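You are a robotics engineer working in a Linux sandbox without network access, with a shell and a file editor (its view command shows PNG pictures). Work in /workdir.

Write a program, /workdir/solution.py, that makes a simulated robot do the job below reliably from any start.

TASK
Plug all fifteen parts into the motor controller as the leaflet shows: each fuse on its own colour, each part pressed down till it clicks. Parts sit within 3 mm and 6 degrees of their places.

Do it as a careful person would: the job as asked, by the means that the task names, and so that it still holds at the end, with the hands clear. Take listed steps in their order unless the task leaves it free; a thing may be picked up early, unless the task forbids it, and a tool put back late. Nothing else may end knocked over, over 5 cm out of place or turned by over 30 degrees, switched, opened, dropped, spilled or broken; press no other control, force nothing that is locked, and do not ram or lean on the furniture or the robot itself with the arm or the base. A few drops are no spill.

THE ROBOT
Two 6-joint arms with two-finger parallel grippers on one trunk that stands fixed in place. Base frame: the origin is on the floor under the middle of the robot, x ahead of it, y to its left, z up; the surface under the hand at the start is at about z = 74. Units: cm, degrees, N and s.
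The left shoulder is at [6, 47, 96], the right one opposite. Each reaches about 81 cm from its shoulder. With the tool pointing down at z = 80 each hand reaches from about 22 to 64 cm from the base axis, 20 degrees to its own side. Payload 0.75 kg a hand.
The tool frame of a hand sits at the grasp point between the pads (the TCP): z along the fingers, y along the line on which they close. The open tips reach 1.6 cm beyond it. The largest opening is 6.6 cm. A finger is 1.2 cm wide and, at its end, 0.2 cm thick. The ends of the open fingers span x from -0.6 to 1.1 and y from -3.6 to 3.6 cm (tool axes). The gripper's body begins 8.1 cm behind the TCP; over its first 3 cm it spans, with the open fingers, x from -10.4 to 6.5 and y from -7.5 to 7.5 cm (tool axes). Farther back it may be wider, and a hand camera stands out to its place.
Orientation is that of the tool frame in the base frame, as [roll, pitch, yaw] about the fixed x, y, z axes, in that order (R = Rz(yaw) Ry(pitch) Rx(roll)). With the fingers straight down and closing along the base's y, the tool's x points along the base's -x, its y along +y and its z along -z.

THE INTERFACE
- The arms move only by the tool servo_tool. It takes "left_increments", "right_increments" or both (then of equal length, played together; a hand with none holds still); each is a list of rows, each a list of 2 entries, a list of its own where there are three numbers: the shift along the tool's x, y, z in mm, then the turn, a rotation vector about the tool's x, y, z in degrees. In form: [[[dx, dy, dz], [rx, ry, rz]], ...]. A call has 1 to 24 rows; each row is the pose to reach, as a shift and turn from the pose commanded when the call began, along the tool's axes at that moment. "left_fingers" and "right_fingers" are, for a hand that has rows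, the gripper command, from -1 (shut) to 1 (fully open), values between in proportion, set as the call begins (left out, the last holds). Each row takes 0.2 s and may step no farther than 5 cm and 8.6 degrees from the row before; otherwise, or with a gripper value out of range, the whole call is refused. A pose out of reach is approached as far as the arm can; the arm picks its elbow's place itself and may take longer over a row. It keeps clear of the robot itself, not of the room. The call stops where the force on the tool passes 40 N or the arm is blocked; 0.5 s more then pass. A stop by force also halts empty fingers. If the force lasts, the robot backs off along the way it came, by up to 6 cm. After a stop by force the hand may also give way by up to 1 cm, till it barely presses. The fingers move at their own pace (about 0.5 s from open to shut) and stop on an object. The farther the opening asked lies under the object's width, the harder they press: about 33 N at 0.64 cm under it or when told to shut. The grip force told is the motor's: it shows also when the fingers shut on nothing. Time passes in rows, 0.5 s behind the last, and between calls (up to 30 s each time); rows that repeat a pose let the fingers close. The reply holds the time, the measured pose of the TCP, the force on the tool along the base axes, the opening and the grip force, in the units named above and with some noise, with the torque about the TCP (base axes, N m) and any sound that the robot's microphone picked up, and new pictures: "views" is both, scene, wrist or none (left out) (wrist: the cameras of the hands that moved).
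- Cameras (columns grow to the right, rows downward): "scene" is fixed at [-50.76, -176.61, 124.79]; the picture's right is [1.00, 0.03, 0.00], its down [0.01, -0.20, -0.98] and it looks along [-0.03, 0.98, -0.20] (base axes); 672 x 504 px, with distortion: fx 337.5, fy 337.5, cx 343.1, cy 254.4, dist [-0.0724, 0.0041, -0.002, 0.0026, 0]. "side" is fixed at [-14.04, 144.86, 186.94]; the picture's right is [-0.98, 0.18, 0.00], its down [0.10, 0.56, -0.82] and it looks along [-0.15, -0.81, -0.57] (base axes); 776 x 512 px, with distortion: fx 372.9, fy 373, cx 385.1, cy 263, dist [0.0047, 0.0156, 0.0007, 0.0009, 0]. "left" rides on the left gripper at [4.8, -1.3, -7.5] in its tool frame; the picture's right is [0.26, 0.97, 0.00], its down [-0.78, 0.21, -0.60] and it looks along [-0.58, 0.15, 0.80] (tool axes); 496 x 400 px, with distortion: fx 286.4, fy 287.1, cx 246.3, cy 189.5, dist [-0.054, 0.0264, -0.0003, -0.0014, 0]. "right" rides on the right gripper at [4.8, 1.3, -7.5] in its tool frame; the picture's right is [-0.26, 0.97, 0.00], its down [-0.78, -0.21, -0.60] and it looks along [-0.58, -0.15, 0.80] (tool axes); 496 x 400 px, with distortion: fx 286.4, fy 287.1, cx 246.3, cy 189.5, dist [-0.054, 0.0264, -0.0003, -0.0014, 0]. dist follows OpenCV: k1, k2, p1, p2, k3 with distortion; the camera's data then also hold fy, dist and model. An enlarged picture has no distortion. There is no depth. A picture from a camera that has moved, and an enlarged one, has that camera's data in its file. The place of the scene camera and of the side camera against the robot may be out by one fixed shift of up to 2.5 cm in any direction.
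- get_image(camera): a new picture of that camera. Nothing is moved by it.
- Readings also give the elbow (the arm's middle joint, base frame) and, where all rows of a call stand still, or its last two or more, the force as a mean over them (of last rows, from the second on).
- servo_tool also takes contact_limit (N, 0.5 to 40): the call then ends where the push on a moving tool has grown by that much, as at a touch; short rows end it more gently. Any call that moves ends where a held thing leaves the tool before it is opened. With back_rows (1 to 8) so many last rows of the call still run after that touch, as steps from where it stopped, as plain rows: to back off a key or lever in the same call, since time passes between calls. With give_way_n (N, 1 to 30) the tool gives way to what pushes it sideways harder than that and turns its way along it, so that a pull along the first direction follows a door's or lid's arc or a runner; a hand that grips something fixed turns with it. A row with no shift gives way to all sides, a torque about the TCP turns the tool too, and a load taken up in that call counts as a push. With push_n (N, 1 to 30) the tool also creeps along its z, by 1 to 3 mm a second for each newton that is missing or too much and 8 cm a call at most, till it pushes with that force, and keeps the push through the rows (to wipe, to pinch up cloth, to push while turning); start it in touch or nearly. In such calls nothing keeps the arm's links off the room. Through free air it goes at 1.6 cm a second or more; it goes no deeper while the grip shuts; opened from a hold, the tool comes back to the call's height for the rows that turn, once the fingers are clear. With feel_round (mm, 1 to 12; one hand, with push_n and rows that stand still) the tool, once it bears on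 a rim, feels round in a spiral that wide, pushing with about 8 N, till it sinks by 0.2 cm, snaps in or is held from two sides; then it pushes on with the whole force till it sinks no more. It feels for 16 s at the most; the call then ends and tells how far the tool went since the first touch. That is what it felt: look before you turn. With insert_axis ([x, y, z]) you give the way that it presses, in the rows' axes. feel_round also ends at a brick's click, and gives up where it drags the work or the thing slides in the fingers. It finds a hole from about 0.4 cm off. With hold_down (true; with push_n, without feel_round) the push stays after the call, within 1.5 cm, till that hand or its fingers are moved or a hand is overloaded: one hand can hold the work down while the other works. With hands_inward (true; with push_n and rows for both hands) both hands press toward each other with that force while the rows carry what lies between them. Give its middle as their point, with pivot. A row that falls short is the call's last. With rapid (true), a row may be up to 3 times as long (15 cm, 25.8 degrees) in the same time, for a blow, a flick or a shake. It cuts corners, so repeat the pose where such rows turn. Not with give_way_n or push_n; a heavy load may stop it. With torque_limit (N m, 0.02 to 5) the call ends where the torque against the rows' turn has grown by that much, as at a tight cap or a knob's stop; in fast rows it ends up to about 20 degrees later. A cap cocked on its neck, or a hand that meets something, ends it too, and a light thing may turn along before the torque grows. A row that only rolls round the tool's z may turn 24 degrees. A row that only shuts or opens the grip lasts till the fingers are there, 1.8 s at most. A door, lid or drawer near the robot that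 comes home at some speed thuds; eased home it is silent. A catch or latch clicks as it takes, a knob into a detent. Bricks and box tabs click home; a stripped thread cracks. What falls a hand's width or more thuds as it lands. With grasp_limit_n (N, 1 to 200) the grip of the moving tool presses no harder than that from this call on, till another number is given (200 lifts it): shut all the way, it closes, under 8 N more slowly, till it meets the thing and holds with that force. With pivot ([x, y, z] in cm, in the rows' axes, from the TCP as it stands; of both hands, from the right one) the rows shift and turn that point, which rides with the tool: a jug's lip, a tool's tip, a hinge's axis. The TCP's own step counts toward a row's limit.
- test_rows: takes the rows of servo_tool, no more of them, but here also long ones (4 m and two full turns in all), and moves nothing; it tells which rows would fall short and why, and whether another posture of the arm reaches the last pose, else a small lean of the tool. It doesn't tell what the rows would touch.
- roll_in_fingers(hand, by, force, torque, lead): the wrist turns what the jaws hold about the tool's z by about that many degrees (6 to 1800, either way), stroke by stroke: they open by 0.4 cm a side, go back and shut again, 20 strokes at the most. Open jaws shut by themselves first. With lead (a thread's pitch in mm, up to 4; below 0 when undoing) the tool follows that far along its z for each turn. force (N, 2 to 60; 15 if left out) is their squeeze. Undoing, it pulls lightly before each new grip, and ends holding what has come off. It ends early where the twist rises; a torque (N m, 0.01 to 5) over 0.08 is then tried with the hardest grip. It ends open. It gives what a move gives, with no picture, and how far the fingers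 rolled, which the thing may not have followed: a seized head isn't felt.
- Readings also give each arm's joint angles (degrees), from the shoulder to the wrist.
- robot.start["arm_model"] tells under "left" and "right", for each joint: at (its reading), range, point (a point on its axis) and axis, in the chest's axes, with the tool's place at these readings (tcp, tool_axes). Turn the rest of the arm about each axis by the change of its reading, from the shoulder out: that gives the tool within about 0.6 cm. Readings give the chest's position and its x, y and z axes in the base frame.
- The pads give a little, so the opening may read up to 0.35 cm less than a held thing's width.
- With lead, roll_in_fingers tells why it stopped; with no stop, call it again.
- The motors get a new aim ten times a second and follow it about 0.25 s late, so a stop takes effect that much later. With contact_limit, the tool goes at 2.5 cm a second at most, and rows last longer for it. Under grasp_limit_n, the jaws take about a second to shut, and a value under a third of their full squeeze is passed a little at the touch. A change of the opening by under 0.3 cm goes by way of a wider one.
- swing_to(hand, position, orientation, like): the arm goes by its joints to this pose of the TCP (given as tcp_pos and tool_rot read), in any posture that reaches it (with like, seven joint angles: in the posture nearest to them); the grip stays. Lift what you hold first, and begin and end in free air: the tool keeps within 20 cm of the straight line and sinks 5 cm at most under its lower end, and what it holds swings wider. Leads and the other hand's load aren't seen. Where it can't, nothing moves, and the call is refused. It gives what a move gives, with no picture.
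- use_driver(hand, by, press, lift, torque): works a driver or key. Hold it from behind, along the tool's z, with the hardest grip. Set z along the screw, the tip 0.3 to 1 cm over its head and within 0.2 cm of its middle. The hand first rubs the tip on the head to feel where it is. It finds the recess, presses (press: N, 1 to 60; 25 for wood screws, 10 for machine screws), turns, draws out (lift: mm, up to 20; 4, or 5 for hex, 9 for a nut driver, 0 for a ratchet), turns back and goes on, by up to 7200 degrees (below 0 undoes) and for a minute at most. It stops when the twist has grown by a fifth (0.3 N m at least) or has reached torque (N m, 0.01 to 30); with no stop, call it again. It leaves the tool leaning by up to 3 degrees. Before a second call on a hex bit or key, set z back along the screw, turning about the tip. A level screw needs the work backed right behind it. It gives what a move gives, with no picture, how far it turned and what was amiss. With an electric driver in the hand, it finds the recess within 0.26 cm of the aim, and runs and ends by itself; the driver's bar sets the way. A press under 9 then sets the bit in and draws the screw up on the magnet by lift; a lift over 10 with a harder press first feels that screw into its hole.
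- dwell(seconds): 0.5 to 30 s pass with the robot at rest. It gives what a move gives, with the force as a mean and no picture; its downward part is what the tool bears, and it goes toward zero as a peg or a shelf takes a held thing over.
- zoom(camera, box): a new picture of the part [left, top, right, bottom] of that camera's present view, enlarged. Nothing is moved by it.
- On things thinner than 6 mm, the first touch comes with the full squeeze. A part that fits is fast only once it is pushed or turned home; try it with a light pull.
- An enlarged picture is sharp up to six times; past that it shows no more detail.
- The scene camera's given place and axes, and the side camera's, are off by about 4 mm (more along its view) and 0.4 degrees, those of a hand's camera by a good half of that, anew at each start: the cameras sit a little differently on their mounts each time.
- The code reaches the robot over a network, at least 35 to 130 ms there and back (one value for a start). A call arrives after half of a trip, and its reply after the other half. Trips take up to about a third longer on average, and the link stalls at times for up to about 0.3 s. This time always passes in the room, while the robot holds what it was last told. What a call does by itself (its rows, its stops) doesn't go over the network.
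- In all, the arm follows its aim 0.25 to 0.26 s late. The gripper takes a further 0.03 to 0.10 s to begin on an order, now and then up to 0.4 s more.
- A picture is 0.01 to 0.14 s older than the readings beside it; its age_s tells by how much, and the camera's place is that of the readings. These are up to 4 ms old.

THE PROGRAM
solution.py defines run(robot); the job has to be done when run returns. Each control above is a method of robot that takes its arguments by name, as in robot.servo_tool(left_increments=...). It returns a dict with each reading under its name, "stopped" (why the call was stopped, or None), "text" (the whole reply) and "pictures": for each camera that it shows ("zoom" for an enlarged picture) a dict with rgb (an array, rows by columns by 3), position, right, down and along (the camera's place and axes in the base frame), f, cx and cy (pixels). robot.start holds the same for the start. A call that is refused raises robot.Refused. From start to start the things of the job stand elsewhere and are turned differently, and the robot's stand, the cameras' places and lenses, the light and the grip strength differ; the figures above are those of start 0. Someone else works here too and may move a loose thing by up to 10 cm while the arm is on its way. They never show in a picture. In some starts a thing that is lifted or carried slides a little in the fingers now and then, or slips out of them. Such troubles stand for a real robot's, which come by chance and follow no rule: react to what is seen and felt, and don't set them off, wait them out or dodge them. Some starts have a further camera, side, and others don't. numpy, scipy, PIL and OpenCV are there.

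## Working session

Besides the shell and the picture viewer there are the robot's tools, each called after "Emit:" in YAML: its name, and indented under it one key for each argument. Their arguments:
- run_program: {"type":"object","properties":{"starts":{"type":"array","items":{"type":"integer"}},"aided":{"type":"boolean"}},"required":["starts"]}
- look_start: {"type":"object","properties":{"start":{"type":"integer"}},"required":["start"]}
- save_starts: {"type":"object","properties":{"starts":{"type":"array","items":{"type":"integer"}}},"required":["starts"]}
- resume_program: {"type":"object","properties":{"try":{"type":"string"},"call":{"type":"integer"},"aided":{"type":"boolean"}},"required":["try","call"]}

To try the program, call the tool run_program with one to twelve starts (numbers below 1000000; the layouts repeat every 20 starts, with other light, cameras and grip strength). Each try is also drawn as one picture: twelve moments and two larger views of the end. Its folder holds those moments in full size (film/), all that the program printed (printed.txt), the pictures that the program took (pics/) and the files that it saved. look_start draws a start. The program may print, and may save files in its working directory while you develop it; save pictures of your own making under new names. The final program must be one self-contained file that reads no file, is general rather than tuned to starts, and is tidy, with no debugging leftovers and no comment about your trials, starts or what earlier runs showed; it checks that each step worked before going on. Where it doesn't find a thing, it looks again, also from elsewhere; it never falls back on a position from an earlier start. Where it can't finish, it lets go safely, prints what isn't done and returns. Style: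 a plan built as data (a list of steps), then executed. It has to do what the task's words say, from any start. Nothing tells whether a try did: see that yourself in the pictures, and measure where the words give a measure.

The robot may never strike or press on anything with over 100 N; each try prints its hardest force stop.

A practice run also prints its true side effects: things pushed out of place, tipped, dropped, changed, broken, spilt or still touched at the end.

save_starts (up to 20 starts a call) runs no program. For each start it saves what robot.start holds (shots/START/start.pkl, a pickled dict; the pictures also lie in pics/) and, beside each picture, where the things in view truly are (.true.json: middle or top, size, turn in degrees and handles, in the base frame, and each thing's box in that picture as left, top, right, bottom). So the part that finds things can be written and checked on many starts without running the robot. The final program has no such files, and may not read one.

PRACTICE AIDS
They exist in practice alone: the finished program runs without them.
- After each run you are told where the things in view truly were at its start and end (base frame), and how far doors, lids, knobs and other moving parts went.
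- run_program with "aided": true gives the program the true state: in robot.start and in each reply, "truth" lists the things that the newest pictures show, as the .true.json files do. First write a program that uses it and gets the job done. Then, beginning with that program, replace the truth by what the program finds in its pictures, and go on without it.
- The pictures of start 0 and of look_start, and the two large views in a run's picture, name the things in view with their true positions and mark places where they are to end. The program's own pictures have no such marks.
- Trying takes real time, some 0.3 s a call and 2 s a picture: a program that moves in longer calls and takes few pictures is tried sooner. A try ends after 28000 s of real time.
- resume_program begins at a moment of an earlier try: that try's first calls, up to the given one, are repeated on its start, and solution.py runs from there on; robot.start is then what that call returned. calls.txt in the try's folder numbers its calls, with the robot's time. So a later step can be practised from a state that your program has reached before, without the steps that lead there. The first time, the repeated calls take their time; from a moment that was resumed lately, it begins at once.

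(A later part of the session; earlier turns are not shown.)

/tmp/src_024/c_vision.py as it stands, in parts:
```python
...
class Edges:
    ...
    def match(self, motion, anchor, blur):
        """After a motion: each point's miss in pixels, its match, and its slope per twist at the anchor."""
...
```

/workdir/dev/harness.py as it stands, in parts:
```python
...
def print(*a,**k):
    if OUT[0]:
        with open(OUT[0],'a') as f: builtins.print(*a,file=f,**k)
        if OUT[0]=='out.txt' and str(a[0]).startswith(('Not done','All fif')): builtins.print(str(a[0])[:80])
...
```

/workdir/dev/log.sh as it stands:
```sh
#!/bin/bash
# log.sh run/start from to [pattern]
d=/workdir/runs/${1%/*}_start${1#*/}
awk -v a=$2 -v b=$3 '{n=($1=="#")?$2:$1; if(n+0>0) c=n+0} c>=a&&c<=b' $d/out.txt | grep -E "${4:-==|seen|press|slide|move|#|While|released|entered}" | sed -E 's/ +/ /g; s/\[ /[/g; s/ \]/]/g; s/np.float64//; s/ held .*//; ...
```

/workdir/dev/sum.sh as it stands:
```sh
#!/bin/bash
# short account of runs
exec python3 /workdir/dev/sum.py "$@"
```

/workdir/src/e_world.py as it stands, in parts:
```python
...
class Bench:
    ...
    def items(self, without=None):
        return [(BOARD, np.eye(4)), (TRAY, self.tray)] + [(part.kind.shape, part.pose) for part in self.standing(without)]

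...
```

```bash
cd /workdir && dev/sum.sh 026 | cut -c1-250; dev/log.sh 026/17 66 78 | uniq | cut -c1-150 | head -16
```

```text
--- 026_start17
DRIVER1@43: #31 l0/30>seat in 17N z2.1 4.1deg[0.9, -4.0, -0.4]
DRIVER2@74: #63 l0/40>seat !stopped in row 4 (left hand): the force on the tool passed its limit a !stopped in row 5 (left hand): the force on the tool passed its limit a!!!!!!! !stopped in row 2 (left hand): the force on the tool passed its limit a 
--- 026_start18
DRIVER1@44: #31 l0/25>seat in 21N z0.7 3.9deg[-0.4, -3.8, -0.9]
DRIVER2@82: #66 l0/40>seat in 21N z0.8 4.1deg[-0.6, -4.0, -0.8]
DRIVER3@118: #99 l0/25>mat #122 l0/50>seat in 17N z0.9 2.3deg
PROCESSOR@190: #156 r0/25>mat #179 l0/30>seat in 31N z1.4 4.1deg[3.8, -1.4, 0.5]
DISPLAY@274: #221 l0/35>seat in 17N z0.9 0.9deg
10A@311: #254 r0/40>seat in 17N z0.8 3.3deg
15A@346: #284 r0/30>seat in 21N z0.6 2.2deg
20A@381: #317 r0/25>seat in 21N z0.9 3.0deg
SPEED@416: #353 l300/40>seat in 17N z-0.1 0.8deg
TORQUE@449: #383 r0/25>seat in 17N z-0.1 1.6deg <All fifteen parts have clicked home.>
--- 026_start19
DRIVER1@45: #31 l0/25>seat in 21N z0.8 4.0deg[-0.1, -4.0, -0.0]
DRIVER2@82: #63 l0/35>seat in 17N z1.8 2.6deg
DRIVER3@116: #96 l0/40>seat in 17N z1.0 2.2deg
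PROCESSOR@153: #129 r0/20>mat #152 l0/25>seat in 25N z0.9 1.9deg
DISPLAY@246: #191 l0/35>seat in 21N z0.6 1.8deg
10A@283: #224 r0/40>seat in 21N z0.6 3.4deg
15A@323: #260 r0/25>seat in 21N z0.6 1.1deg
20A@360: #296 r0/25>seat !the yellow fuse is not where it was #321 r0/25>seat in 21N z0.6 2.0deg
SPEED@427: #356 l300/35>seat in 17N z-0.1 0.9deg
TORQUE@464: #386 r0/25>seat in 17N z0.2 1.7deg <All fifteen parts have clicked home.>
--- 026_start20
DRIVER1@43: #31 l0/25>seat in 21N z0.8 3.7deg[-0.2, -3.7, -0.4]
DRIVER2@80: #66 l0/35>seat in 17N z1.0 3.4deg
DRIVER3@113: #99 l0/25>mat #122 l0/50>seat in 17N z0.8 3.2deg
PROCESSOR@187: #159 r0/25>mat #182 l0/30>seat in 25N z0.8 1.9deg
DISPLAY@260: #218 l0/35>seat in 21N z0.6 0.9deg
10A@295: #251 r0/40>seat in 21N z0.6 2.5deg
15A@337: #293 r0/30>seat in 21N z0.6 2.3deg
20A@375: #332 r0/25>seat !the yellow fuse is not where it was #357 r0/25>seat in 21N z0.5 3.7deg[3.6, 0.6, -0.4]
SPEED@439: #392 l300/40>seat in 17N z-0.0 0.9deg
TORQUE@472: #422 r0/25>seat in 17N z0.2 1.7deg <All fifteen parts have clicked home.>
67 move l [0.69 22.08 2.91] miss [0.03 -0.04 0.02 -0.12 0.16 -0.12] F [2.8, -2.3, 4.4] op 2.77 0.1
69 move l [0.71 22.02 1.99] miss [0.05 -0.1 -0.08 -0.16 0.15 -0.14] F [1.8, -1.7, 3.9] op 2.77 0.1
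70 press l 1.5 {'opening': 0, 'grasp_limit_n': 200} went [-0.04 -0.15 0.07 -0.04 -0.13 -0.27] F [-1.7, 0.8, 0.4] op 1.12 24.2
71 move l [0.36 21.91 2.08] miss [-0.31 0.05 -1.08 0.22 1.01 0.3] F [17.6, -9.8, -23.7] op 1.12 24.1
72 move l [0.34 21.89 2.08] miss [-0.33 0.03 -1.08 0.41 1.02 -0.2] F [20.6, -14.9, -29.1] op 1.12 24.6
73 move l [0.33 21.86 2.1] miss [-0.34 -0. -1.06 0.47 1.02 -0.29] F [11.2, -8.3, -30.6] op 1.12 24.4
74 move l [0.33 21.86 2.13] miss [-0.34 -0. -1.03 0.64 1.14 -0.32] F [8.2, -5.9, -26.5] op 1.12 24.2
 # 75 servo_tool t 91.2 | stopped in row 4 (left hand): the force on the tool passed its limit at 40 N (the readings are from after the stop); the com
While trying to plug a driver into DRIVER 2: stopped in row 4 (left hand): the force on the tool passed its limit at 40 N (the readings are from after
 # 76 servo_tool t 92.8 | stopped in row 5 (left hand): the force on the tool passed its limit at 40 N (the readings are from after the stop); the com
While trying to plug a driver into DRIVER 2: stopped in row 5 (left hand): the force on the tool passed its limit at 40 N (the readings are from after
 # 77 servo_tool t 94.7 | stopped in row 5 (left hand): the force on the tool passed its limit at 40 N (the readings are from after the stop); the com
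While trying to plug a driver into DRIVER 2: stopped in row 5 (left hand): the force on the tool passed its limit at 40 N (the readings are from after
 # 78 servo_tool t 96.4 | stopped in row 5 (left hand): the force on the tool passed its limit at 40 N (the readings are from after the stop); the com
While trying to plug a driver into DRIVER 2: stopped in row 5 (left hand): the force on the tool passed its limit at 40 N (the readings are from after
```

```bash
cd /workdir && cat > dev/pulls.py <<'E'
import sys,glob,re
import numpy as np
R={}
for d in sorted(sum((glob.glob('/workdir/runs/%s_start*'%r) for r in sys.argv[1:]),[])):
    on=0
    for l in open(d+'/out.txt'):
        m=re.match(r'(\d+) == (.*) t (\d+) (.) (\S+) (\S+) (.*) -> (\w+)',l)
        if m: key=m[2]; mat='-11' in m[7] or 'held' in m[7]; on=0
        if "'opening': 0" in l and not mat: on=1; R.setdefault(key,[]).append('')
        elif on and ' move ' in l:
            v=[float(x) for x in re.findall(r'-?\d+\.?\d*',l.split('miss')[1])[:3]]
            R[key][-1]+='(%d,%d,%d)'%tuple(np.round(np.array(v)*10)); on=v[2]<-.2
        elif on and 'stopped' in l: R[key][-1]+='STOP'; on=0
for k,v in R.items(): print(k,' '.join(v))
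E
python3 dev/pulls.py 024 025 026; dev/log.sh 026/19 296 321 "sight|find|reg|While" | awk '!/sight/||n++<3' | cut -c1-150; dev/log.sh 026/20 332 337 "sight|find|reg|While" | cut -c1-150; grep -h -A6 "== .*[0-9] A" runs/026*/out.txt | grep sight | cut -c1-50 | tr '\n' ';'
```

```text
MOTOR 1 (0,1,3) (2,2,4) (3,2,6) (-1,0,-9)(3,2,13) (-1,0,-10)STOP (4,2,9) (2,1,6) (3,2,8)
MOTOR 2 (2,1,4) (4,3,9) (3,2,5) (3,1,6) (2,1,5) (2,1,6) (2,2,5) (3,1,5)
MOTOR 3 (2,0,4) (4,2,6) (2,1,6) (1,1,5) (2,1,6) (2,2,7) (3,2,8) (2,2,6)
RELAY 1 (-2,1,-1) (-1,1,-2) (3,-1,3) (0,0,-1) (1,-1,2) (2,-1,4) (-2,1,-2) (1,-1,3)
RELAY 2 (2,-1,4) (2,-3,4) (2,-2,3) (2,-2,4) (1,-1,5) (1,-1,2) (1,-1,2) (1,-1,3)
DRIVER 1 (2,-1,3) (1,0,4) (1,0,3) (1,-1,4) (2,-1,3) (2,-1,4) (3,-1,4) (2,-1,5) (2,-1,4)
DRIVER 2 (0,0,3) (1,-1,4) (1,0,3) (0,-1,2) (-3,0,-11)(-3,0,-11)(-3,0,-11)(-3,0,-10)STOP (2,-2,5) (2,-1,4) (1,0,3)
DRIVER 3 (1,-1,6) (1,-1,4) (1,-1,4) (2,-2,4)
PROCESSOR (1,0,3) (2,0,3) (2,1,3)
DISPLAY (1,0,4) (2,-1,6) (3,-1,6)
10 A (1,0,3) (1,0,5) (2,0,4)
15 A (1,0,4) (2,1,4) (1,1,4)
20 A (3,2,6) (3,2,7) (2,3,5)
SPEED (2,0,5) (2,-1,7) (2,0,6)
TORQUE (1,1,3) (2,0,4) (2,0,3)
296 reg r 0.75 543 [0.04 0.04 0.02 -0.19 -0.08 -0.02] 
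296 sight blue fuse 0.80 1.3 262 at [0.33 -6.97 0.12 1.16 0.29 -0.38] by [0.05 0.09 -0.03 1.74 -0.06 1.45]
296 sight blue fuse 0.80 1.3 264 at [0.33 -6.97 0.12 1.11 0.24 -0.24] by [0.05 0.09 -0.03 1.69 -0.1 1.6]
299 reg r 0.96 24 [-0.05 0.06 -0.01 -1.08 0.07 0.05] 
299 sight yellow fuse 0.61 2.6 53 at [1.09 -16.87 -1.2 0.22 0.03 0.02] by [0.1 -0.06 -0.01 -0.02 0.03 -0.25]
301 reg r 0.88 33 [-0. 0.01 -0.03 -0.36 0.02 0.11] 
While trying to plug a yellow fuse into 20 A: the yellow fuse is not where it was
313 reg r 0.98 142 [-0.08 0.05 0. -0.18 -0.23 0.06] 
315 reg r 0.92 159 [0.06 0.04 -0. -0.08 0.04 -0.11] 
315 find yellow fuse {'anyhow': True} 0.56 [0.84 -16.72 -1.23 4.45 8.59 4.56]
317 reg r 0.94 285 [0.03 0.18 0. 0.01 0.08 -0.17] 
318 reg r 0.00 0 [-0. -0.01 0. 0.01 0. 0.01] 
320 reg r 0.85 339 [0.05 -0.03 -0. 0.13 -0.05 0.21] 
321 reg r 0.00 0 [-0. -0. 0. -0.01 0.01 -0.01] 
321 find yellow fuse {'anyhow': True} 0.43 [1.11 -16.75 -1.31 -0.66 0.13 1.]
332 reg r 0.79 653 [0.01 -0.01 0.04 -0.03 -0.02 -0.07] 
332 sight blue fuse 0.79 1.1 277 at [0.32 -6.97 0.12 2.41 0.14 -0.12] by [0.02 -0.03 0.01 -1.36 -0.06 1.89]
332 sight blue fuse 0.79 1.1 265 at [0.32 -6.97 0.12 2.3 0.18 -0.41] by [0.01 -0.03 0.02 -1.46 -0.01 1.61]
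335 reg r 0.97 24 [-0. 0.02 0.02 -0.25 0.15 -0.02] 
335 sight yellow fuse 0.60 2.5 64 at [0.99 -16.84 -1.19 0.12 0.03 0.08] by [-0.01 -0.02 -0.01 -0.05 0.03 -0.18]
337 reg r 0.94 21 [-0.02 -0. -0. -0.02 -0.08 -0.01] 
337 sight yellow fuse 0.56 5.0 88 at [0.99 -16.83 -1.21 0.17 0.09 -0.52] by [0. 0.01 -0.02 0.05 0.05 -0.59]
While trying to plug a yellow fuse into 20 A: the yellow fuse is not where it was
257   sight red fuse 0.75 1.3 50 at [  1.01 -22.09;287   sight blue fuse 0.77 1.5 49 at [  0.97 -27.4;320   sight yellow fuse 0.63 2.2 48 at [  0.99 -16;227   sight red fuse 0.66 1.8 65 at [  1.07 -22.08;263   sight blue fuse 0.71 1.6 53 at [  1.08 -27.4;299   sight yellow fuse 0.61 2.6 53 at [  1.09 -16;323   sight yellow fuse 0.67 2.0 45 at [  1.14 -16;325   sight yellow fuse 0.59 4.3 70 at [  1.17 -16;254   sight red fuse 0.66 1.5 69 at [  1.02 -22.09;296   sight blue fuse 0.68 2.4 61 at [  0.96 -27.4;335   sight yellow fuse 0.60 2.5 64 at [  0.99 -16;359   sight yellow fuse 0.70 1.6 44 at [  1.18 -16;361   sight yellow fuse 0.59 4.9 72 at [  1.23 -16;
```

```bash
cd /workdir && wc -l src/*.py && cat src/a_geometry.py src/b_kit.py
```

```text
  130 src/a_geometry.py
  193 src/b_kit.py
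  280 src/c_vision.py
  303 src/d_hand.py
  279 src/e_world.py
  164 src/f_grasps.py
  396 src/g_work.py
   44 src/h_plan.py
 1789 total
from copy import copy, deepcopy
from dataclasses import dataclass

import cv2
import numpy as np
from scipy.spatial.transform import Rotation

# ---------------------------------------------------------------------------
# Poses (4 x 4 matrices, cm)
# ---------------------------------------------------------------------------

DEG = np.pi / 180
UP = np.array([0.0, 0.0, 1.0])


def pose(rotation=None, position=(0, 0, 0)):
    result = np.eye(4)
    if rotation is not None:
        result[:3, :3] = rotation
    result[:3, 3] = position
    return result


def shift(x=0.0, y=0.0, z=0.0):
    return pose(None, (x, y, z))


def turn_matrix(vector):
    return cv2.Rodrigues(np.asarray(vector, float))[0]


def turn_vector(matrix):
    return Rotation.from_matrix(matrix[:3, :3]).as_rotvec()


def turn(axis, degrees):
    return pose(turn_matrix(np.eye(3)["xyz".index(axis)] * degrees * DEG))


def inverse(frame):
    return pose(frame[:3, :3].T, -frame[:3, :3].T @ frame[:3, 3])


def apply(frame, points):
    return np.asarray(points) @ frame[:3, :3].T + frame[:3, 3]


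def from_twist(twist):
    """The pose of a shift (first three numbers) and a rotation vector (last three)."""
    return pose(turn_matrix(twist[3:]), twist[:3])


def to_twist(frame):
    return np.r_[frame[:3, 3], turn_vector(frame)]


def difference(goal, now):
    """Shift and rotation vector that lead from one pose to another, in the outer axes."""
    return np.r_[goal[:3, 3] - now[:3, 3], turn_vector(goal @ inverse(now))]


def moved(frame, twist):
    """A pose shifted, and turned about its own origin, in the outer axes."""
    return pose(turn_matrix(twist[3:]) @ frame[:3, :3], frame[:3, 3] + twist[:3])


def spread(cm, degrees):
    """The covariance of a twist with these standard deviations."""
    return np.diag(np.r_[np.broadcast_to(cm, 3), np.broadcast_to(degrees, 3) * DEG] ** 2)


def length(vectors):
    return np.linalg.norm(vectors, axis=-1)


def unit(vectors):
    return vectors / length(vectors)[..., None]


def heading(frame):
    return np.arctan2(frame[1, 0] - frame[0, 1], frame[0, 0] + frame[1, 1]) / DEG


# ---------------------------------------------------------------------------
# Shapes: lists of flat, convex, coloured faces
# ---------------------------------------------------------------------------

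def rectangle(x, y, size_x, size_y):
    return np.array([[1, 1], [-1, 1], [-1, -1], [1, -1]]) * [size_x / 2, size_y / 2] + [x, y]


def circle(x, y, diameter, corners=16):
    angles = np.arange(corners) * 2 * np.pi / corners
    return np.c_[np.cos(angles), np.sin(angles)] * diameter / 2 + [x, y]


def level(outline, z):
    return np.c_[outline, np.full(len(outline), z)]


def patch(outline, z, colour, layer=1):
    """A mark that lies on a level face."""
    return [(level(outline, z + 0.002 * layer), colour)]


def solid(foot, top, side_colour, top_colour=None):
    sides = [(np.array([foot[i - 1], foot[i], top[i], top[i - 1]]), side_colour) for i in range(len(foot))]
    return sides + [(top, top_colour or side_colour), (foot[::-1], top_colour or side_colour)]


def prism(outline, low, high, side_colour, top_colour=None):
    return solid(level(outline, low), level(outline, high), side_colour, top_colour)


class Shape:
    """Faces as arrays. A face whose colour is None only hides what lies behind it."""

    def __init__(self, faces):
        corners = [corners for corners, _ in faces]
        sizes = [len(c) for c in corners]
        self.colours = np.array([colour or (np.nan,) * 3 for _, colour in faces], float)
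        self.points = np.vstack(corners)
        self.low, self.high = self.points.min(0), self.points.max(0)
        self.first = np.r_[0, np.cumsum(sizes)]
        self.face_of = np.repeat(np.arange(len(faces)), sizes)
        self.next = np.concatenate([np.roll(np.arange(n), -1) + at for n, at in zip(sizes, self.first)])
        a, b, c = (self.points[self.first[:-1] + i] for i in range(3))
        self.normals = unit(np.cross(b - a, c - b))




# ---------------------------------------------------------------------------
# What the kit and the fingers look like. Colours are (side, top).
# The board's frame: origin in the middle of its face, x toward the motor sockets, z up.
# A part's frame: origin at its foot, axes as the board's once it is plugged in.
# ---------------------------------------------------------------------------

BOARD_GREEN = (54, 94, 56)
MAT_BLUE = (130, 146, 150)
WOOD = (190, 148, 95)
PAD_PINK = (118, 72, 71), (217, 141, 132)
BLACK = (17, 16, 14), (43, 39, 34)
SLOT = (10, 9, 8)
SOCKET_RED = (70, 12, 8), (184, 42, 33)
SOCKET_GREEN = (36, 77, 30), (100, 176, 84)
PLUG_GREEN = (45, 82, 33), (76, 133, 62)
ORANGE = (135, 64, 15), (212, 128, 48)
PURPLE = (48, 22, 50), (66, 36, 68)
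NAVY = (18, 28, 55), (39, 62, 110)
DARK_RED = (88, 26, 20), (115, 30, 22)
METAL = (92, 76, 76), (128, 120, 104)
WHITE = (125, 113, 92), (190, 185, 158)
FUSE_COLOURS = {"red": ((92, 17, 11), (155, 50, 40)), "blue": ((26, 50, 82), (50, 88, 130)),
                "yellow": ((134, 98, 10), (192, 154, 35))}
GOLD = (85, 70, 20), (190, 145, 55)
BLADE = (48, 60, 44),
PRINT = (140, 155, 130)
FINGER = (30, 26, 21)

BOARD_SIZE = 16.4, 24.4
PADS = [(1.02, y, 21.0, 14.9) for y in (22.04, -22.04)]
MAT = 1.0, 0, 30.0, 60.0
TABLE_Z, MAT_Z, PAD_Z, SOCKET_Z = -2.42, -1.42, -0.42, 0.86
PIN_LENGTH, PIN_PITCH = 0.8, 0.254


def block(x, y, size_x, size_y, low, high, colours):
    return prism(rectangle(x, y, size_x, size_y), low, high, *colours)


def slotted(x, y, size_x, size_y, colours=BLACK, slot=SLOT, wall=0.21):
    return (block(x, y, size_x, size_y, 0, SOCKET_Z, colours)
            + patch(rectangle(x, y, size_x - 2 * wall, size_y - 2 * wall), SOCKET_Z, slot))


def printed_frame(size_x, size_y, line=0.08):
    return [face for side in (1, -1) for outline in (rectangle(side * size_x / 2, 0, line, size_y + line),
                                                     rectangle(0, side * size_y / 2, size_x - line, line))
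            for face in patch(outline, 0, PRINT)]


def header(x, count, colours=BLACK):
    """A row of pins under a module."""
    faces = block(x, 0, 0.25, count * PIN_PITCH, PIN_LENGTH, 1.04, colours)
    for y in (np.arange(count) - (count - 1) / 2) * PIN_PITCH:
        faces += block(x, y, 0.07, 0.07, 0, PIN_LENGTH, GOLD)[:4]
    return faces


def heat_sink():
    faces, outline = block(0, 0, 1.06, 1.2, 1.2, 1.45, METAL), rectangle(0, 1.845, 1.06, 0.79)[::-1]
    for y in np.arange(-2, 3) * 0.27:
        faces += solid(np.insert(outline, 1, y - 0.06, 1), np.insert(outline, 1, y + 0.06, 1), (130, 114, 102), (78, 72, 63))
    return faces


@dataclass(eq=False)
class Kind:
    """A kind of part.

    bands: the ranges of height at which the fingers can hold it, the first being for plugging it in;
    floor: how low on it the fingertips may be as it goes home; holds: the directions, in degrees from its y, across
    which it can be held; twins: the turns that leave it looking the same; depth: how far it goes
    into its socket; rests: the attitudes in which it can be put down.
    """
    name: str
    colours: tuple
    faces: list
    socket: list
    bands: list
    floor: float
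    holds: tuple = (0, 90)
    twins: tuple = (0,)
    depth: float = PIN_LENGTH
    seat_z: float = SOCKET_Z - PIN_LENGTH
    in_foam: float = 0.75
    rests: tuple = (np.eye(4), turn("y", 90), turn("y", -90))

    def __post_init__(self):
        self.shape = Shape(self.faces)
        self.middle = np.array([0, 0, (self.bands[-1][0] + self.shape.high[2]) / 2])
        self.radius = length(self.shape.points - self.middle).max()


def fuse(colour):
    colours = FUSE_COLOURS[colour]
    socket = patch(rectangle(0, 0, 2.24, 1.82), 0, colours[1]) + block(0, 0, 1.82, 0.53, 0, SOCKET_Z, BLACK)
    faces = (block(0, 0, 1.8, 0.44, 0.8, 1.8, colours) + block(0, 0, 1.9, 0.52, 1.8, 2.0, colours)
             + patch(rectangle(0, 0, 0.7, 0.36), 2.0, None))
    for x in (-0.46, 0.46):
        faces += block(x, 0, 0.52, 0.07, 0, PIN_LENGTH, BLADE)
        socket += patch(rectangle(x, 0, 0.54, 0.18), SOCKET_Z, SLOT)
    return Kind(colour + " fuse", colours, faces, socket,
                bands=[(0.8, 2.0)], floor=1.05, twins=(0, 180), rests=(turn("x", 90),))


PLUG = Kind("terminal plug", PLUG_GREEN,
            block(0, 0, 1.19, 2.07, 0.8, 2.4, PLUG_GREEN) + block(0, 0, 0.58, 1.55, 0, 0.8, PLUG_GREEN)
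            + [face for y in (-0.75, -0.25, 0.25, 0.75) for face in patch(circle(0, y, 0.38, 6), 2.43, WHITE[1])],
            slotted(0, 0, 1.08, 2.08, SOCKET_GREEN, (26, 66, 21), 0.23) + printed_frame(2.38, 2.48),
            bands=[(0.8, 2.4)], floor=1.1, holds=(0, 90, 30, -30), twins=(0, 180))
RELAY = Kind("relay", ORANGE,
             block(0, 0, 2.0, 2.68, 0.8, 1.22, BLACK) + block(0, 0, 2.0, 2.63, 1.22, 4.16, ORANGE)
             + block(0, 0.65, 1.4, 0.1, 0, 0.8, BLADE) + block(0, -0.65, 1.4, 0.1, 0, 0.8, BLADE),
             slotted(0, 0.65, 1.89, 0.61) + slotted(0, -0.65, 1.89, 0.61) + printed_frame(2.47, 3.07),
             bands=[(1.2, 3.6)], floor=2.0, twins=(0, 180))
DRIVER = Kind("driver", PURPLE,
              header(0.635, 8, SOCKET_RED) + header(-0.635, 6) + block(0, 0, 1.53, 2.08, 1.04, 1.2, PURPLE)
              + patch(rectangle(0.66, 0, 0.2, 2.06), 1.2, DARK_RED[0]) + heat_sink(),
              slotted(0.635, 0, 0.62, 2.33, SOCKET_RED, SOCKET_RED[0]) + slotted(-0.635, 0, 0.62, 1.82)
              + printed_frame(2.39, 2.47),
              bands=[(1.3, 2.24), (1.04, 1.2)], floor=1.5)
PROCESSOR = Kind("processor", NAVY,
                 header(0.89, 16) + header(-0.89, 12) + block(0, 0, 2.18, 4.74, 1.04, 1.22, NAVY)
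                 + block(0, -0.7, 1.57, 2.56, 1.22, 1.78, METAL) + block(0, 2.09, 0.81, 0.8, 1.22, 1.49, METAL)
                 + patch(rectangle(0, 1.13, 0.53, 0.53), 1.27, BLACK[1]),
                 slotted(0.89, 0, 0.62, 4.35) + slotted(-0.89, 0, 0.62, 3.34) + printed_frame(2.55, 5.29),
                 bands=[(1.04, 1.22)], floor=0.55)
DISPLAY = Kind("display", DARK_RED,
               header(1.02, 10) + header(-1.02, 6) + block(0, 0, 2.56, 4.59, 1.04, 1.22, DARK_RED)
               + block(0.33, 0, 1.92, 4.2, 1.22, 1.97, WHITE) + patch(rectangle(0.33, 0, 1.68, 3.98), 1.97, BLACK[1]),
               slotted(1.02, 0, 0.62, 2.83) + slotted(-1.02, 0, 0.62, 1.82) + printed_frame(2.96, 4.97),
               bands=[(1.04, 1.22)], floor=0.55)
KNOB = Kind("knob", BLACK,
            prism(circle(0, 0, 1.96), 0, 1.62, *BLACK) + patch(circle(0, 0, 1.52), 1.62, WHITE[1]),
            block(0, 0, 1.4, 1.4, 0, SOCKET_Z, (BOARD_GREEN, WHITE[1])) + prism(circle(0, 0, 0.6, 12), SOCKET_Z, 1.9, *WHITE),
            bands=[(0, 1.6)], floor=0.3, holds=tuple(range(0, 180, 15)), twins=tuple(range(0, 360, 15)),
            depth=1.0, seat_z=0.92, in_foam=0)
FUSES = {colour: fuse(colour) for colour in FUSE_COLOURS}


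@dataclass(eq=False)
class Socket:
    name: str
    kind: Kind
    x: float
    y: float

    def __post_init__(self):
        self.faces = [(corners + [self.x, self.y, 0], colour) for corners, colour in self.kind.socket]
        self.shape = Shape([face for face in self.faces if face[0][:, 2].max() > 0.1])
        self.seat = shift(self.x, self.y, self.kind.seat_z)


# The board as the leaflet draws it: each socket's name, what goes there, and its place.
SOCKETS = {entry[0]: Socket(*entry) for entry in [
    ("MOTOR 1", PLUG, 5.6, 9.2), ("MOTOR 2", PLUG, 5.6, 5.0), ("MOTOR 3", PLUG, 5.6, 0.8),
    ("RELAY 1", RELAY, 5.6, -4.4), ("RELAY 2", RELAY, 5.6, -9.6),
    ("DRIVER 1", DRIVER, 0.2, 9.2), ("DRIVER 2", DRIVER, 0.2, 5.0), ("DRIVER 3", DRIVER, 0.2, 0.8),
    ("10 A", FUSES["red"], 0.4, -3.6), ("15 A", FUSES["blue"], 0.4, -7.0), ("20 A", FUSES["yellow"], 0.4, -10.4),
    ("PROCESSOR", PROCESSOR, -5.0, 8.2), ("DISPLAY", DISPLAY, -5.0, 0.8),
    ("SPEED", KNOB, -5.0, -5.0), ("TORQUE", KNOB, -5.0, -9.8),
]}

BOARD = Shape(block(0, 0, *BOARD_SIZE, -0.16, 0, ((40, 70, 42), BOARD_GREEN))
              + block(0, 0, 17.0, 25.0, MAT_Z, -0.6, (None,))
              + [face for corner in rectangle(0, 0, 15.2, 23.2) for face in patch(circle(*corner, 0.54, 8), 0.08, WHITE[1])]
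              + [face for socket in SOCKETS.values() for face in socket.faces])
TRAY = Shape(block(*MAT, TABLE_Z, MAT_Z, (WOOD, MAT_BLUE)) + patch(rectangle(-2, 0, 44, 62), TABLE_Z, WOOD)
             + [face for pad in PADS for face in block(*pad, MAT_Z, PAD_Z, PAD_PINK)]
             + patch(rectangle(1, 14, 21, 1.2), MAT_Z, None) + patch(rectangle(1, -14, 21, 1.2), MAT_Z, None))
BACKDROP = Shape(patch(rectangle(0, 0, 400, 400)[::-1], 60, (150, 150, 150)))


def fingertips(opening):
    """The wedge-shaped ends of both fingers, in the tool frame."""
    faces = []
    for side in (1, -1):
        root, tip = (level(rectangle(x, side * (opening / 2 + y), size_x, size_y), z)
                     for x, y, size_x, size_y, z in ((-0.02, 1.57, 4.32, 2.05, -4.4), (0.39, 0.04, 1.0, 0.12, 1.6)))
        faces += solid(root, tip, FINGER)
    return Shape(faces)


def knuckles(opening):
    """The rest of the fingers, as far as the hand's camera sees it."""
    outline = np.array([(-1.6, -4.3), (1.7, -3.5), (2.5, -4.0), (2.9, -4.8), (2.6, -5.7), (1.2, -7.2), (-1.7, -9)])
    faces = []
    for side in (1, -1):
        low, high = sorted(side * (opening / 2 + y) for y in (0.4, 2.6))
        faces += solid(np.insert(outline, 1, low, 1), np.insert(outline, 1, high, 1), None)
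    return Shape(faces)
```

```bash
cd /workdir && cat src/g_work.py src/h_plan.py
```

```text
# ---------------------------------------------------------------------------
# Skills
# ---------------------------------------------------------------------------

TRAVEL_Z = 5.0
CLOSE, WIDE = 10.5, 25.0
LIGHT_TOUCH = 2.5
PRESSES = 10, 17, 21, 25, 28, 31
GRIPPED = spread((0.2, 0.1, 0.2), 0.5)
SLIPPED = spread((0.3, 0.1, 0.3), (6, 10, 5))
SLIPS = [(0, 0, 0)] + [(*turns, 50) for turns in [(0, 0), (0, 10), (0, -10), (7, 0), (-7, 0), (0, 22), (0, -22), (8, 12),
                                                  (-8, 12), (8, -12), (-8, -12), (0, 38), (0, -38)]]


class Worker:
    """Both hands at the bench."""

    def __init__(self, robot):
        self.link = Link(robot)
        self.hands = [Hand(self.link, side) for side in ("left", "right")]
        self.bench = Bench(self.hands)
        self.tries_with_grasp, self.troubled = 0, False

    def other(self, hand):
        return self.hands[hand is self.hands[0]]

    def holder(self):
        return next((hand for hand in self.hands if hand.part), None)

    # Moving about

    def lifted(self, hand, tool):
        """A pose raised until the hand and what it holds pass over everything."""
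        points = hand_points(FULL_OPENING)[0]
        if hand.part:
            points = np.vstack([points, apply(hand.in_hand, hand.part.kind.shape.points)])
        return shift(z=max(0, TRAVEL_Z - apply(tool, points)[:, 2].min())) @ tool

    def travel(self, hand, goal, opening=None):
        """Go up, across and down to a pose."""
        start = hand.tool()
        legs = [(self.lifted(hand, start), 10), (self.lifted(hand, goal), 18), (goal, 7)]
        legs = [leg for leg, (before, _) in zip(legs, [(start, 0)] + legs) if length(difference(leg[0], before)) > 0.01]
        hand.move(*(leg[0] for leg in legs), speed=[leg[1] for leg in legs], opening=opening)

    def stand_aside(self, hand):
        goal = self.bench.tray @ shift(-12, hand.sign * 26, 10) @ pointing(-hand.sign * 45, 20)
        if length(difference(goal, hand.tool())) > 2:
            self.travel(hand, goal)

    # Looking

    def register(self, hand, view):
        if not self.bench.register(hand, view):
            hand.calibration.loosen(0.5)
            if not self.bench.register(hand, view, 130):
                raise Trouble(f"the {hand.side} camera does not see the kit where it was")
        return view

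    def look(self, hand, at=None, span=WIDE):
        return self.register(hand, hand.picture(at, span))

    def survey(self, at, span):
        """Two views of a place from different sides, by the hand on whose side it lies."""
        hand, views = self.hands[int(at[1] < 0)], []
        self.bench.go_by_nearest(at)
        self.stand_aside(self.other(hand))
        x, y, _ = hand.outward(at)
        for distance, aside, highest in ((31, 25, 55), (27, -15, 42)):
            goals = [hand.viewpoint(at, distance, np.arctan2(y, x) / DEG + hand.sign * aside, elevation)
                     for elevation in range(highest, 20, -4)]
            self.travel(hand, hand.easiest(goals), FULL_OPENING)
            if span < WIDE:
                self.look(hand)
            views.append(self.look(hand, at, span))
        return views

    def free_hands(self):
        for hand in self.hands:
            hand.move(shift(38, hand.sign * 30, 100) @ DOWN, opening=FULL_OPENING)
            hand.synchronise()

    def find_kit(self, side):
        """Find the main board with one hand's camera, and learn from it how that arm truly moves."""
        hand = self.hands[side == "right"]
        hand.calibration = Calibration(hand.chain, np.eye(4))
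        for x, y, z in ((43, 4, 100), (40, 0, 100), (46, 10, 100), (34, -4, 100), (36, 14, 106)):
            hand.move(shift(x, hand.sign * y, z) @ pointing(-hand.sign * 15, 12))
            view = hand.picture()
            find_mount(hand, view)
            if first_calibration(hand, view):
                break
        else:
            raise Trouble("the main board is not to be seen")
        self.bench.register(hand, view, 12)
        for y, distance, azimuth, elevation in ((6, 27, 0, 50), (3, 21, 50, 32), (8, 19, 0, 30)):
            hand.move(hand.viewpoint([0, hand.sign * y, 0], distance, -hand.sign * azimuth, elevation))
            if not self.bench.register(hand, hand.picture(), 24):
                self.look(hand)
        self.stand_aside(hand)

    def find_parts(self):
        """Look over both pads, and then wherever else it takes."""
        for x, y, *_ in PADS[::-1]:
            views = self.survey(apply(self.bench.tray, [x - 1, y, 0]), WIDE + 2)
            for kind in self.bench.missing():
                sighting = self.bench.find(kind, views)
                if sighting.merit > 0.25:
                    self.bench.parts.append(Part(kind, sighting.pose))
        for kind in self.bench.missing():
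            self.search(kind)

    def search(self, kind):
        """Look for a part, first where it was last, then all over the kit and round it."""
        places = [apply(self.bench.tray, [x, y, 0]) for x in (2, -12) for y in (-24, 24, -8, 8)]
        last = self.bench.last_places.get(kind)
        if last is not None:
            places = [last] + sorted(places, key=lambda place: length(place - last))
        for place in places:
            sighting = self.bench.find(kind, self.survey(place, WIDE), anyhow=True)
            if sighting.merit > 0:
                sighting = self.bench.find(kind, self.survey(apply(sighting.pose, kind.middle), CLOSE), anyhow=True)
                if sighting.merit > 0.25:
                    self.bench.parts.append(Part(kind, sighting.pose, strayed=True))
                    return
        raise Trouble(f"a {kind.name} is nowhere to be seen")

    def inspect(self, hand):
        """Find with both cameras how the part sits in the hand. Gives how far its foot was from where it was thought."""
        kind, watcher = hand.part.kind, self.other(hand)
        if not hand.holds():
            raise Trouble(f"the {kind.name} has left the fingers")
        before = hand.held()
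        at = apply(before, [0, 0, 0.3])
        views = [each.picture(at, CLOSE) for each in (hand, watcher)]
        for each, view in zip((hand, watcher), views):
            each.calibration.loosen(0.03)
            self.register(each, view)
        axes = hand.tool()[:3, :3]
        pivot = pose(axes, apply(hand.held(), kind.middle))
        best = self.bench.sight(kind, hand.held(), views, GRIPPED, axes=axes, reaches=(12, 6, 3))
        for roll, lean, reach in SLIPS:
            guess = pivot @ turn("x", roll) @ turn("y", lean) @ inverse(pivot) @ hand.held()
            sighting = self.bench.sight(kind, guess, views, SLIPPED, axes=axes, reaches=(reach, 12, 6, 3)[reach == 0:])
            if sighting.merit > best.merit + 0.03:
                best = sighting
            if best.edges > 0.57:
                break
        if best.edges < 0.4:
            raise Trouble(f"the {kind.name} sits wrongly in the fingers")
        hand.in_hand = inverse(hand.tool()) @ best.pose
        return length(difference(best.pose, before)[:3])

    # Handling

    def grip(self, grasp, part):
        hand, kind = grasp.hand, part.kind
        ground = self.bench.surface(part.middle())
        freedom = IN_FOAM if part.pose[2, 3] < ground - 0.4 else ON_SURFACE
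        self.bench.go_by_nearest(part.middle())
        self.stand_aside(self.other(hand))
        self.travel(hand, shift(z=2.5) @ part.pose @ grasp.tool, grasp.width + FINGER_ROOM)
        for span, height in ((WIDE, 0.8), (14.5, 0)):
            view = self.look(hand, part.middle(), span)
            sighting = self.bench.sight(kind, part.pose, [view], freedom, part, reaches=(30, 10, 4))
            if sighting.merit < 0.15:
                self.bench.forget(part)
                raise Trouble(f"the {kind.name} is not where it was")
            part.pose = sighting.pose
            goal = part.pose @ grasp.tool
            hand.move(shift(z=height) @ goal, speed=4)
        for _ in range(2):
            if np.all(np.abs(difference(goal, hand.tool())[:3]) < [0.2, 0.15, 0.2]):
                break
            hand.move(goal, speed=3)
        hand.press([1.5] * 3, opening=0, grasp_limit_n=200)
        if abs(hand.reading("opening") - grasp.width) > 0.35:
            self.bench.forget(part)
            raise Trouble(f"the fingers did not take the {kind.name}")
        in_hand = inverse(hand.tool()) @ part.pose
        across = apply(in_hand, grasp.points)[:, 1]
        hand.part, hand.in_hand, part.pose = part, shift(y=-(across.min() + across.max()) / 2) @ in_hand, None
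        hand.band, self.tries_with_grasp = grasp.band, 0

    def pull_up(self, hand, height):
        """Draw the part straight up. Pins that bind get a harder pull."""
        goal = shift(z=height) @ hand.tool()
        for force in (3, 8, 13, 7, 17, 21):
            hand.move(goal, speed=2, force=force * UP)
            if hand.tool()[2, 3] > goal[2, 3] - 0.2:
                break
        else:
            raise Trouble(f"the {hand.part.kind.name} is stuck")
        for each in self.hands:
            each.calibration.loosen(0.05)

    def watch(self, hand, place):
        """Set the other hand's camera on a place at which this hand holds its part."""
        watcher = self.other(hand)
        goals = [watcher.viewpoint(apply(place, UP / 2), 25 + back, -watcher.sign * 68, 28 - back / 2) for back in range(9)]
        self.travel(watcher, watcher.easiest(goals), FULL_OPENING)
        self.look(watcher, place[:3, 3])
        self.inspect(hand)

    def bring(self, hand, place):
        self.bench.go_by(BOARD)
        self.stand_aside(self.other(hand))
        self.travel(hand, shift(z=1.4) @ place @ inverse(hand.in_hand))
        self.watch(hand, place)

    def hover(self, hand, place):
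        """Hold the part just above a place and a little short of it, till the pictures agree with the readings."""
        for _ in range(4):
            hand.carry(shift(*(0.55 * UP - 0.15 * hand.outward(place[:3, 3]))) @ place, speed=3)
            if self.inspect(hand) < 0.2:
                break

    def let_go(self, hand):
        """Take the load off the part, ease the grip, open and rise."""
        part = hand.part
        load = 1 if part.socket else -2
        hand.press([load] * 2)
        hand.press([load], grasp_limit_n=1)
        part.pose, hand.part, hand.in_hand = hand.held(), None, None
        hand.press([load] * 2, opening=hand.reading("opening") + FINGER_ROOM)
        hand.move(shift(z=2.5) @ hand.tool(), speed=5)

    def release(self, hand):
        """Let go of the part and see how it stands."""
        part = hand.part
        self.let_go(hand)
        for each in self.hands:
            each.calibration.loosen(0.05)
        views = [self.look(each, part.middle(), CLOSE) for each in self.hands]
        sighting = max((self.bench.sight(part.kind, part.pose, views, spread(0.3, 4), part, reaches=(reach, 10, 4))
                        for reach in (14, 40)), key=lambda each: each.merit)
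        if sighting.merit > 0.1:
            part.pose = sighting.pose
        elif not part.socket:
            self.bench.forget(part)
            raise Trouble(f"the {part.kind.name} did not stay as it was put")

    def set_down(self, hand, place):
        self.bring(hand, place)
        self.hover(hand, place)
        hand.carry(shift(z=-0.15) @ place, speed=1.5)
        self.release(hand)

    def insert(self, hand, socket, seat):
        part = hand.part
        mouth = shift(z=part.kind.depth) @ seat
        self.tries_with_grasp += 1
        self.bring(hand, mouth)
        for _ in range(5):
            self.hover(hand, mouth)
            if not Hold(hand).is_square() or hand.strain(seat @ inverse(hand.in_hand)) == np.inf:
                raise Trouble(f"the {part.kind.name} has turned in the fingers")
            if self.enter(hand, mouth):
                self.press_home(hand, socket, seat)
            if part.socket:
                return self.release(hand)
            hand.press([0])
            self.pull_up(hand, mouth[2, 3] + 0.4 - hand.held()[2, 3])
        raise Trouble(f"the {part.kind.name} does not go into {socket.name}")

    def enter(self, hand, mouth):
        """Land the part lightly on its socket and stroke it across the slot. Tells whether it has dropped in."""
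        hand.carry(shift(*(-0.1 * UP - 0.06 * hand.outward(mouth[:3, 3]))) @ mouth, speed=1.5)
        if length(difference(mouth, hand.held())[:2]) > 0.28:
            return False
        stroke, push, rows = np.zeros(3), np.zeros(3), 1
        for _ in range(5):
            hand.slide(stroke, push - LIGHT_TOUCH * UP, rows)
            self.inspect(hand)
            way = difference(mouth, hand.held())[:3]
            off, sunk = length(way[:2]), way[2]
            if sunk > 0.25 or off > 0.32:
                return off < 0.2
            if sunk > 0.08 and off < 0.1:
                break
            along = unit(way * [1, 1, 0])
            stroke, push, rows = (off + 0.06) * along, 1.5 * along, 3
        return off < 0.12

    def press_home(self, hand, socket, seat):
        """Press harder and harder while the part stays straight, till it clicks.

        Each press ends eased off, since nothing is heard between two calls.
        """
        part, clicks, times_down = hand.part, self.link.clicks, 0
        for force in PRESSES:
            try:
                hand.press([force] * 4 + [0.6 * force])
            finally:
                if self.link.clicks > clicks:
                    part.socket, part.seat, part.clicked = socket, seat, True
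            if part.clicked:
                return
            self.inspect(hand)
            way = difference(hand.held(), seat)
            if way[2] < 0.45 and length(way[:2]) < 0.2:
                part.socket, part.seat = socket, seat
            elif length(way[:2]) > 0.25 or length(way[3:]) > 10 * DEG:
                return
            times_down += way[2] < 0.13
            if part.socket and times_down > 1 and force > 25:
                part.clicked = True
                return

    def settle(self, part):
        """Take a new grip on a part that sticks in its socket, set it upright and press it down."""
        options = grasps_at(self.hands, part.kind, part.pose)
        grasp = best_move(self.bench, part, part.pose, options, part.seat, True).grasp
        if not grasp:
            raise Trouble(f"there is no way to get at the {part.kind.name}")
        hand = grasp.hand
        self.grip(grasp, part)
        self.watch(hand, part.seat)
        hand.carry(pose(part.seat[:3, :3], hand.held()[:3, 3]), speed=1, force=-6 * UP)
        if part.clicked:
            hand.press([16] * 3)
        else:
            self.press_home(hand, part.socket, part.seat)
        self.release(hand)

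    def plug_in(self, name):
        socket = SOCKETS[name]
        for degrees in (4.6, 4.6, 4.6, 5, 5.5, 5.5):
            hand = self.holder()
            part = next((part for part in self.bench.parts if part.socket is socket), None)
            if part:
                if part.clicked and part.sits(0.25, degrees):
                    return
                self.settle(part)
                continue
            if hand:
                move = next_move(self.bench, hand.part, [(0, Hold(hand))], socket, self.tries_with_grasp < 2)
            else:
                for kind in self.bench.missing():
                    self.search(kind)
                part = max((part for part in self.bench.parts if part.kind is socket.kind and not part.socket),
                           key=lambda part: (self.bench.surface(part.middle()) != PAD_Z, part.pose[1, 3]))
                move = next_move(self.bench, part, grasps_at(self.hands, part.kind, part.pose), socket)
                self.grip(move.grasp, part)
                self.pull_up(move.grasp.hand, 1.1)
            if move.plugging:
                self.insert(move.grasp.hand, socket, move.place)
            else:
                self.set_down(move.grasp.hand, move.place)
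        raise Trouble(f"no part sits right in {name} yet")

    def recover(self):
        """After a trouble: get both hands into free air, and see where the board is."""
        for hand in self.hands:
            if hand.part and not hand.holds():
                hand.part.pose = hand.held()
                self.bench.forget(hand.part)
                hand.part = hand.in_hand = None
            if hand.part and hand.part.socket:
                self.let_go(hand)
            elif hand.part:
                self.pull_up(hand, 1.5)
            else:
                hand.press([-2, -2], opening=hand.reading("opening") + 1)
            hand.move(self.lifted(hand, hand.tool()), speed=6)
            hand.synchronise()
        if self.bench.landmark:
            hand = self.other(self.holder())
            self.bench.go_by(BOARD)
            self.stand_aside(self.other(hand))
            self.travel(hand, hand.viewpoint(self.bench.tray[:3, 3], 38, -hand.sign * 35, 45), FULL_OPENING)
            self.bench.follow_board(hand.picture())

    def check(self):
        """See that every part is still in its socket."""
        for y in (-6, 6):
            views = self.survey(np.array([0.0, y, 0]), WIDE)
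            for part in [part for part in self.bench.parts if part.socket and part.socket.y * y > 0]:
                sighting = self.bench.sight(part.kind, part.pose, views, spread(0.1, 1), part)
                if sighting.merit < 0 or length(difference(sighting.pose, part.seat)[:3]) > 0.3:
                    raise Trouble(f"the {part.kind.name} does not look home in {part.socket.name}")

    def withdraw(self):
        """Put down what is still held, and take both hands clear."""
        hand = self.holder()
        if hand:
            self.stand_aside(self.other(hand))
            attitude = pose((pointing(-hand.sign * 30, 25) @ hand.in_hand)[:3, :3])
            place = self.bench.resting(hand.part.kind, self.bench.free_spot(hand.part), attitude)
            self.travel(hand, place @ inverse(hand.in_hand))
            self.let_go(hand)
        if self.bench.landmark:
            for hand in self.hands:
                self.stand_aside(hand)


# ---------------------------------------------------------------------------
# The plan
# ---------------------------------------------------------------------------

@dataclass
class Step:
    what: str
    skill: object
    arguments: tuple = ()
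    tries: int = 2


PLAN = ([Step("raise the hands", Worker.free_hands)]
        + [Step(f"find the board with the {side} hand", Worker.find_kit, (side,)) for side in ("left", "right")]
        + [Step("find the parts", Worker.find_parts)]
        + [Step(f"plug a {socket.kind.name} into {name}", Worker.plug_in, (name,), 10) for name, socket in SOCKETS.items()]
        + [Step("check the board", Worker.check)])
LAST_STEP = Step("take the hands clear", Worker.withdraw, tries=3)


def attempt(worker, step):
    """Carry out a step, recovering from troubles. Tells whether it worked."""
    for _ in range(step.tries):
        try:
            if worker.troubled:
                worker.recover()
                worker.troubled = False
            step.skill(worker, *step.arguments)
            return True
        except Trouble as trouble:
            print(f"While trying to {step.what}: {trouble}")
            worker.troubled = True
    return False


def run(robot):
    worker, steps = Worker(robot), list(PLAN)
    while steps and attempt(worker, steps[0]):
        steps.pop(0)
    if not attempt(worker, LAST_STEP):
        steps.append(LAST_STEP)
    print("Not done: " + "; ".join(step.what for step in steps) if steps else "All fifteen parts have clicked home.")
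```

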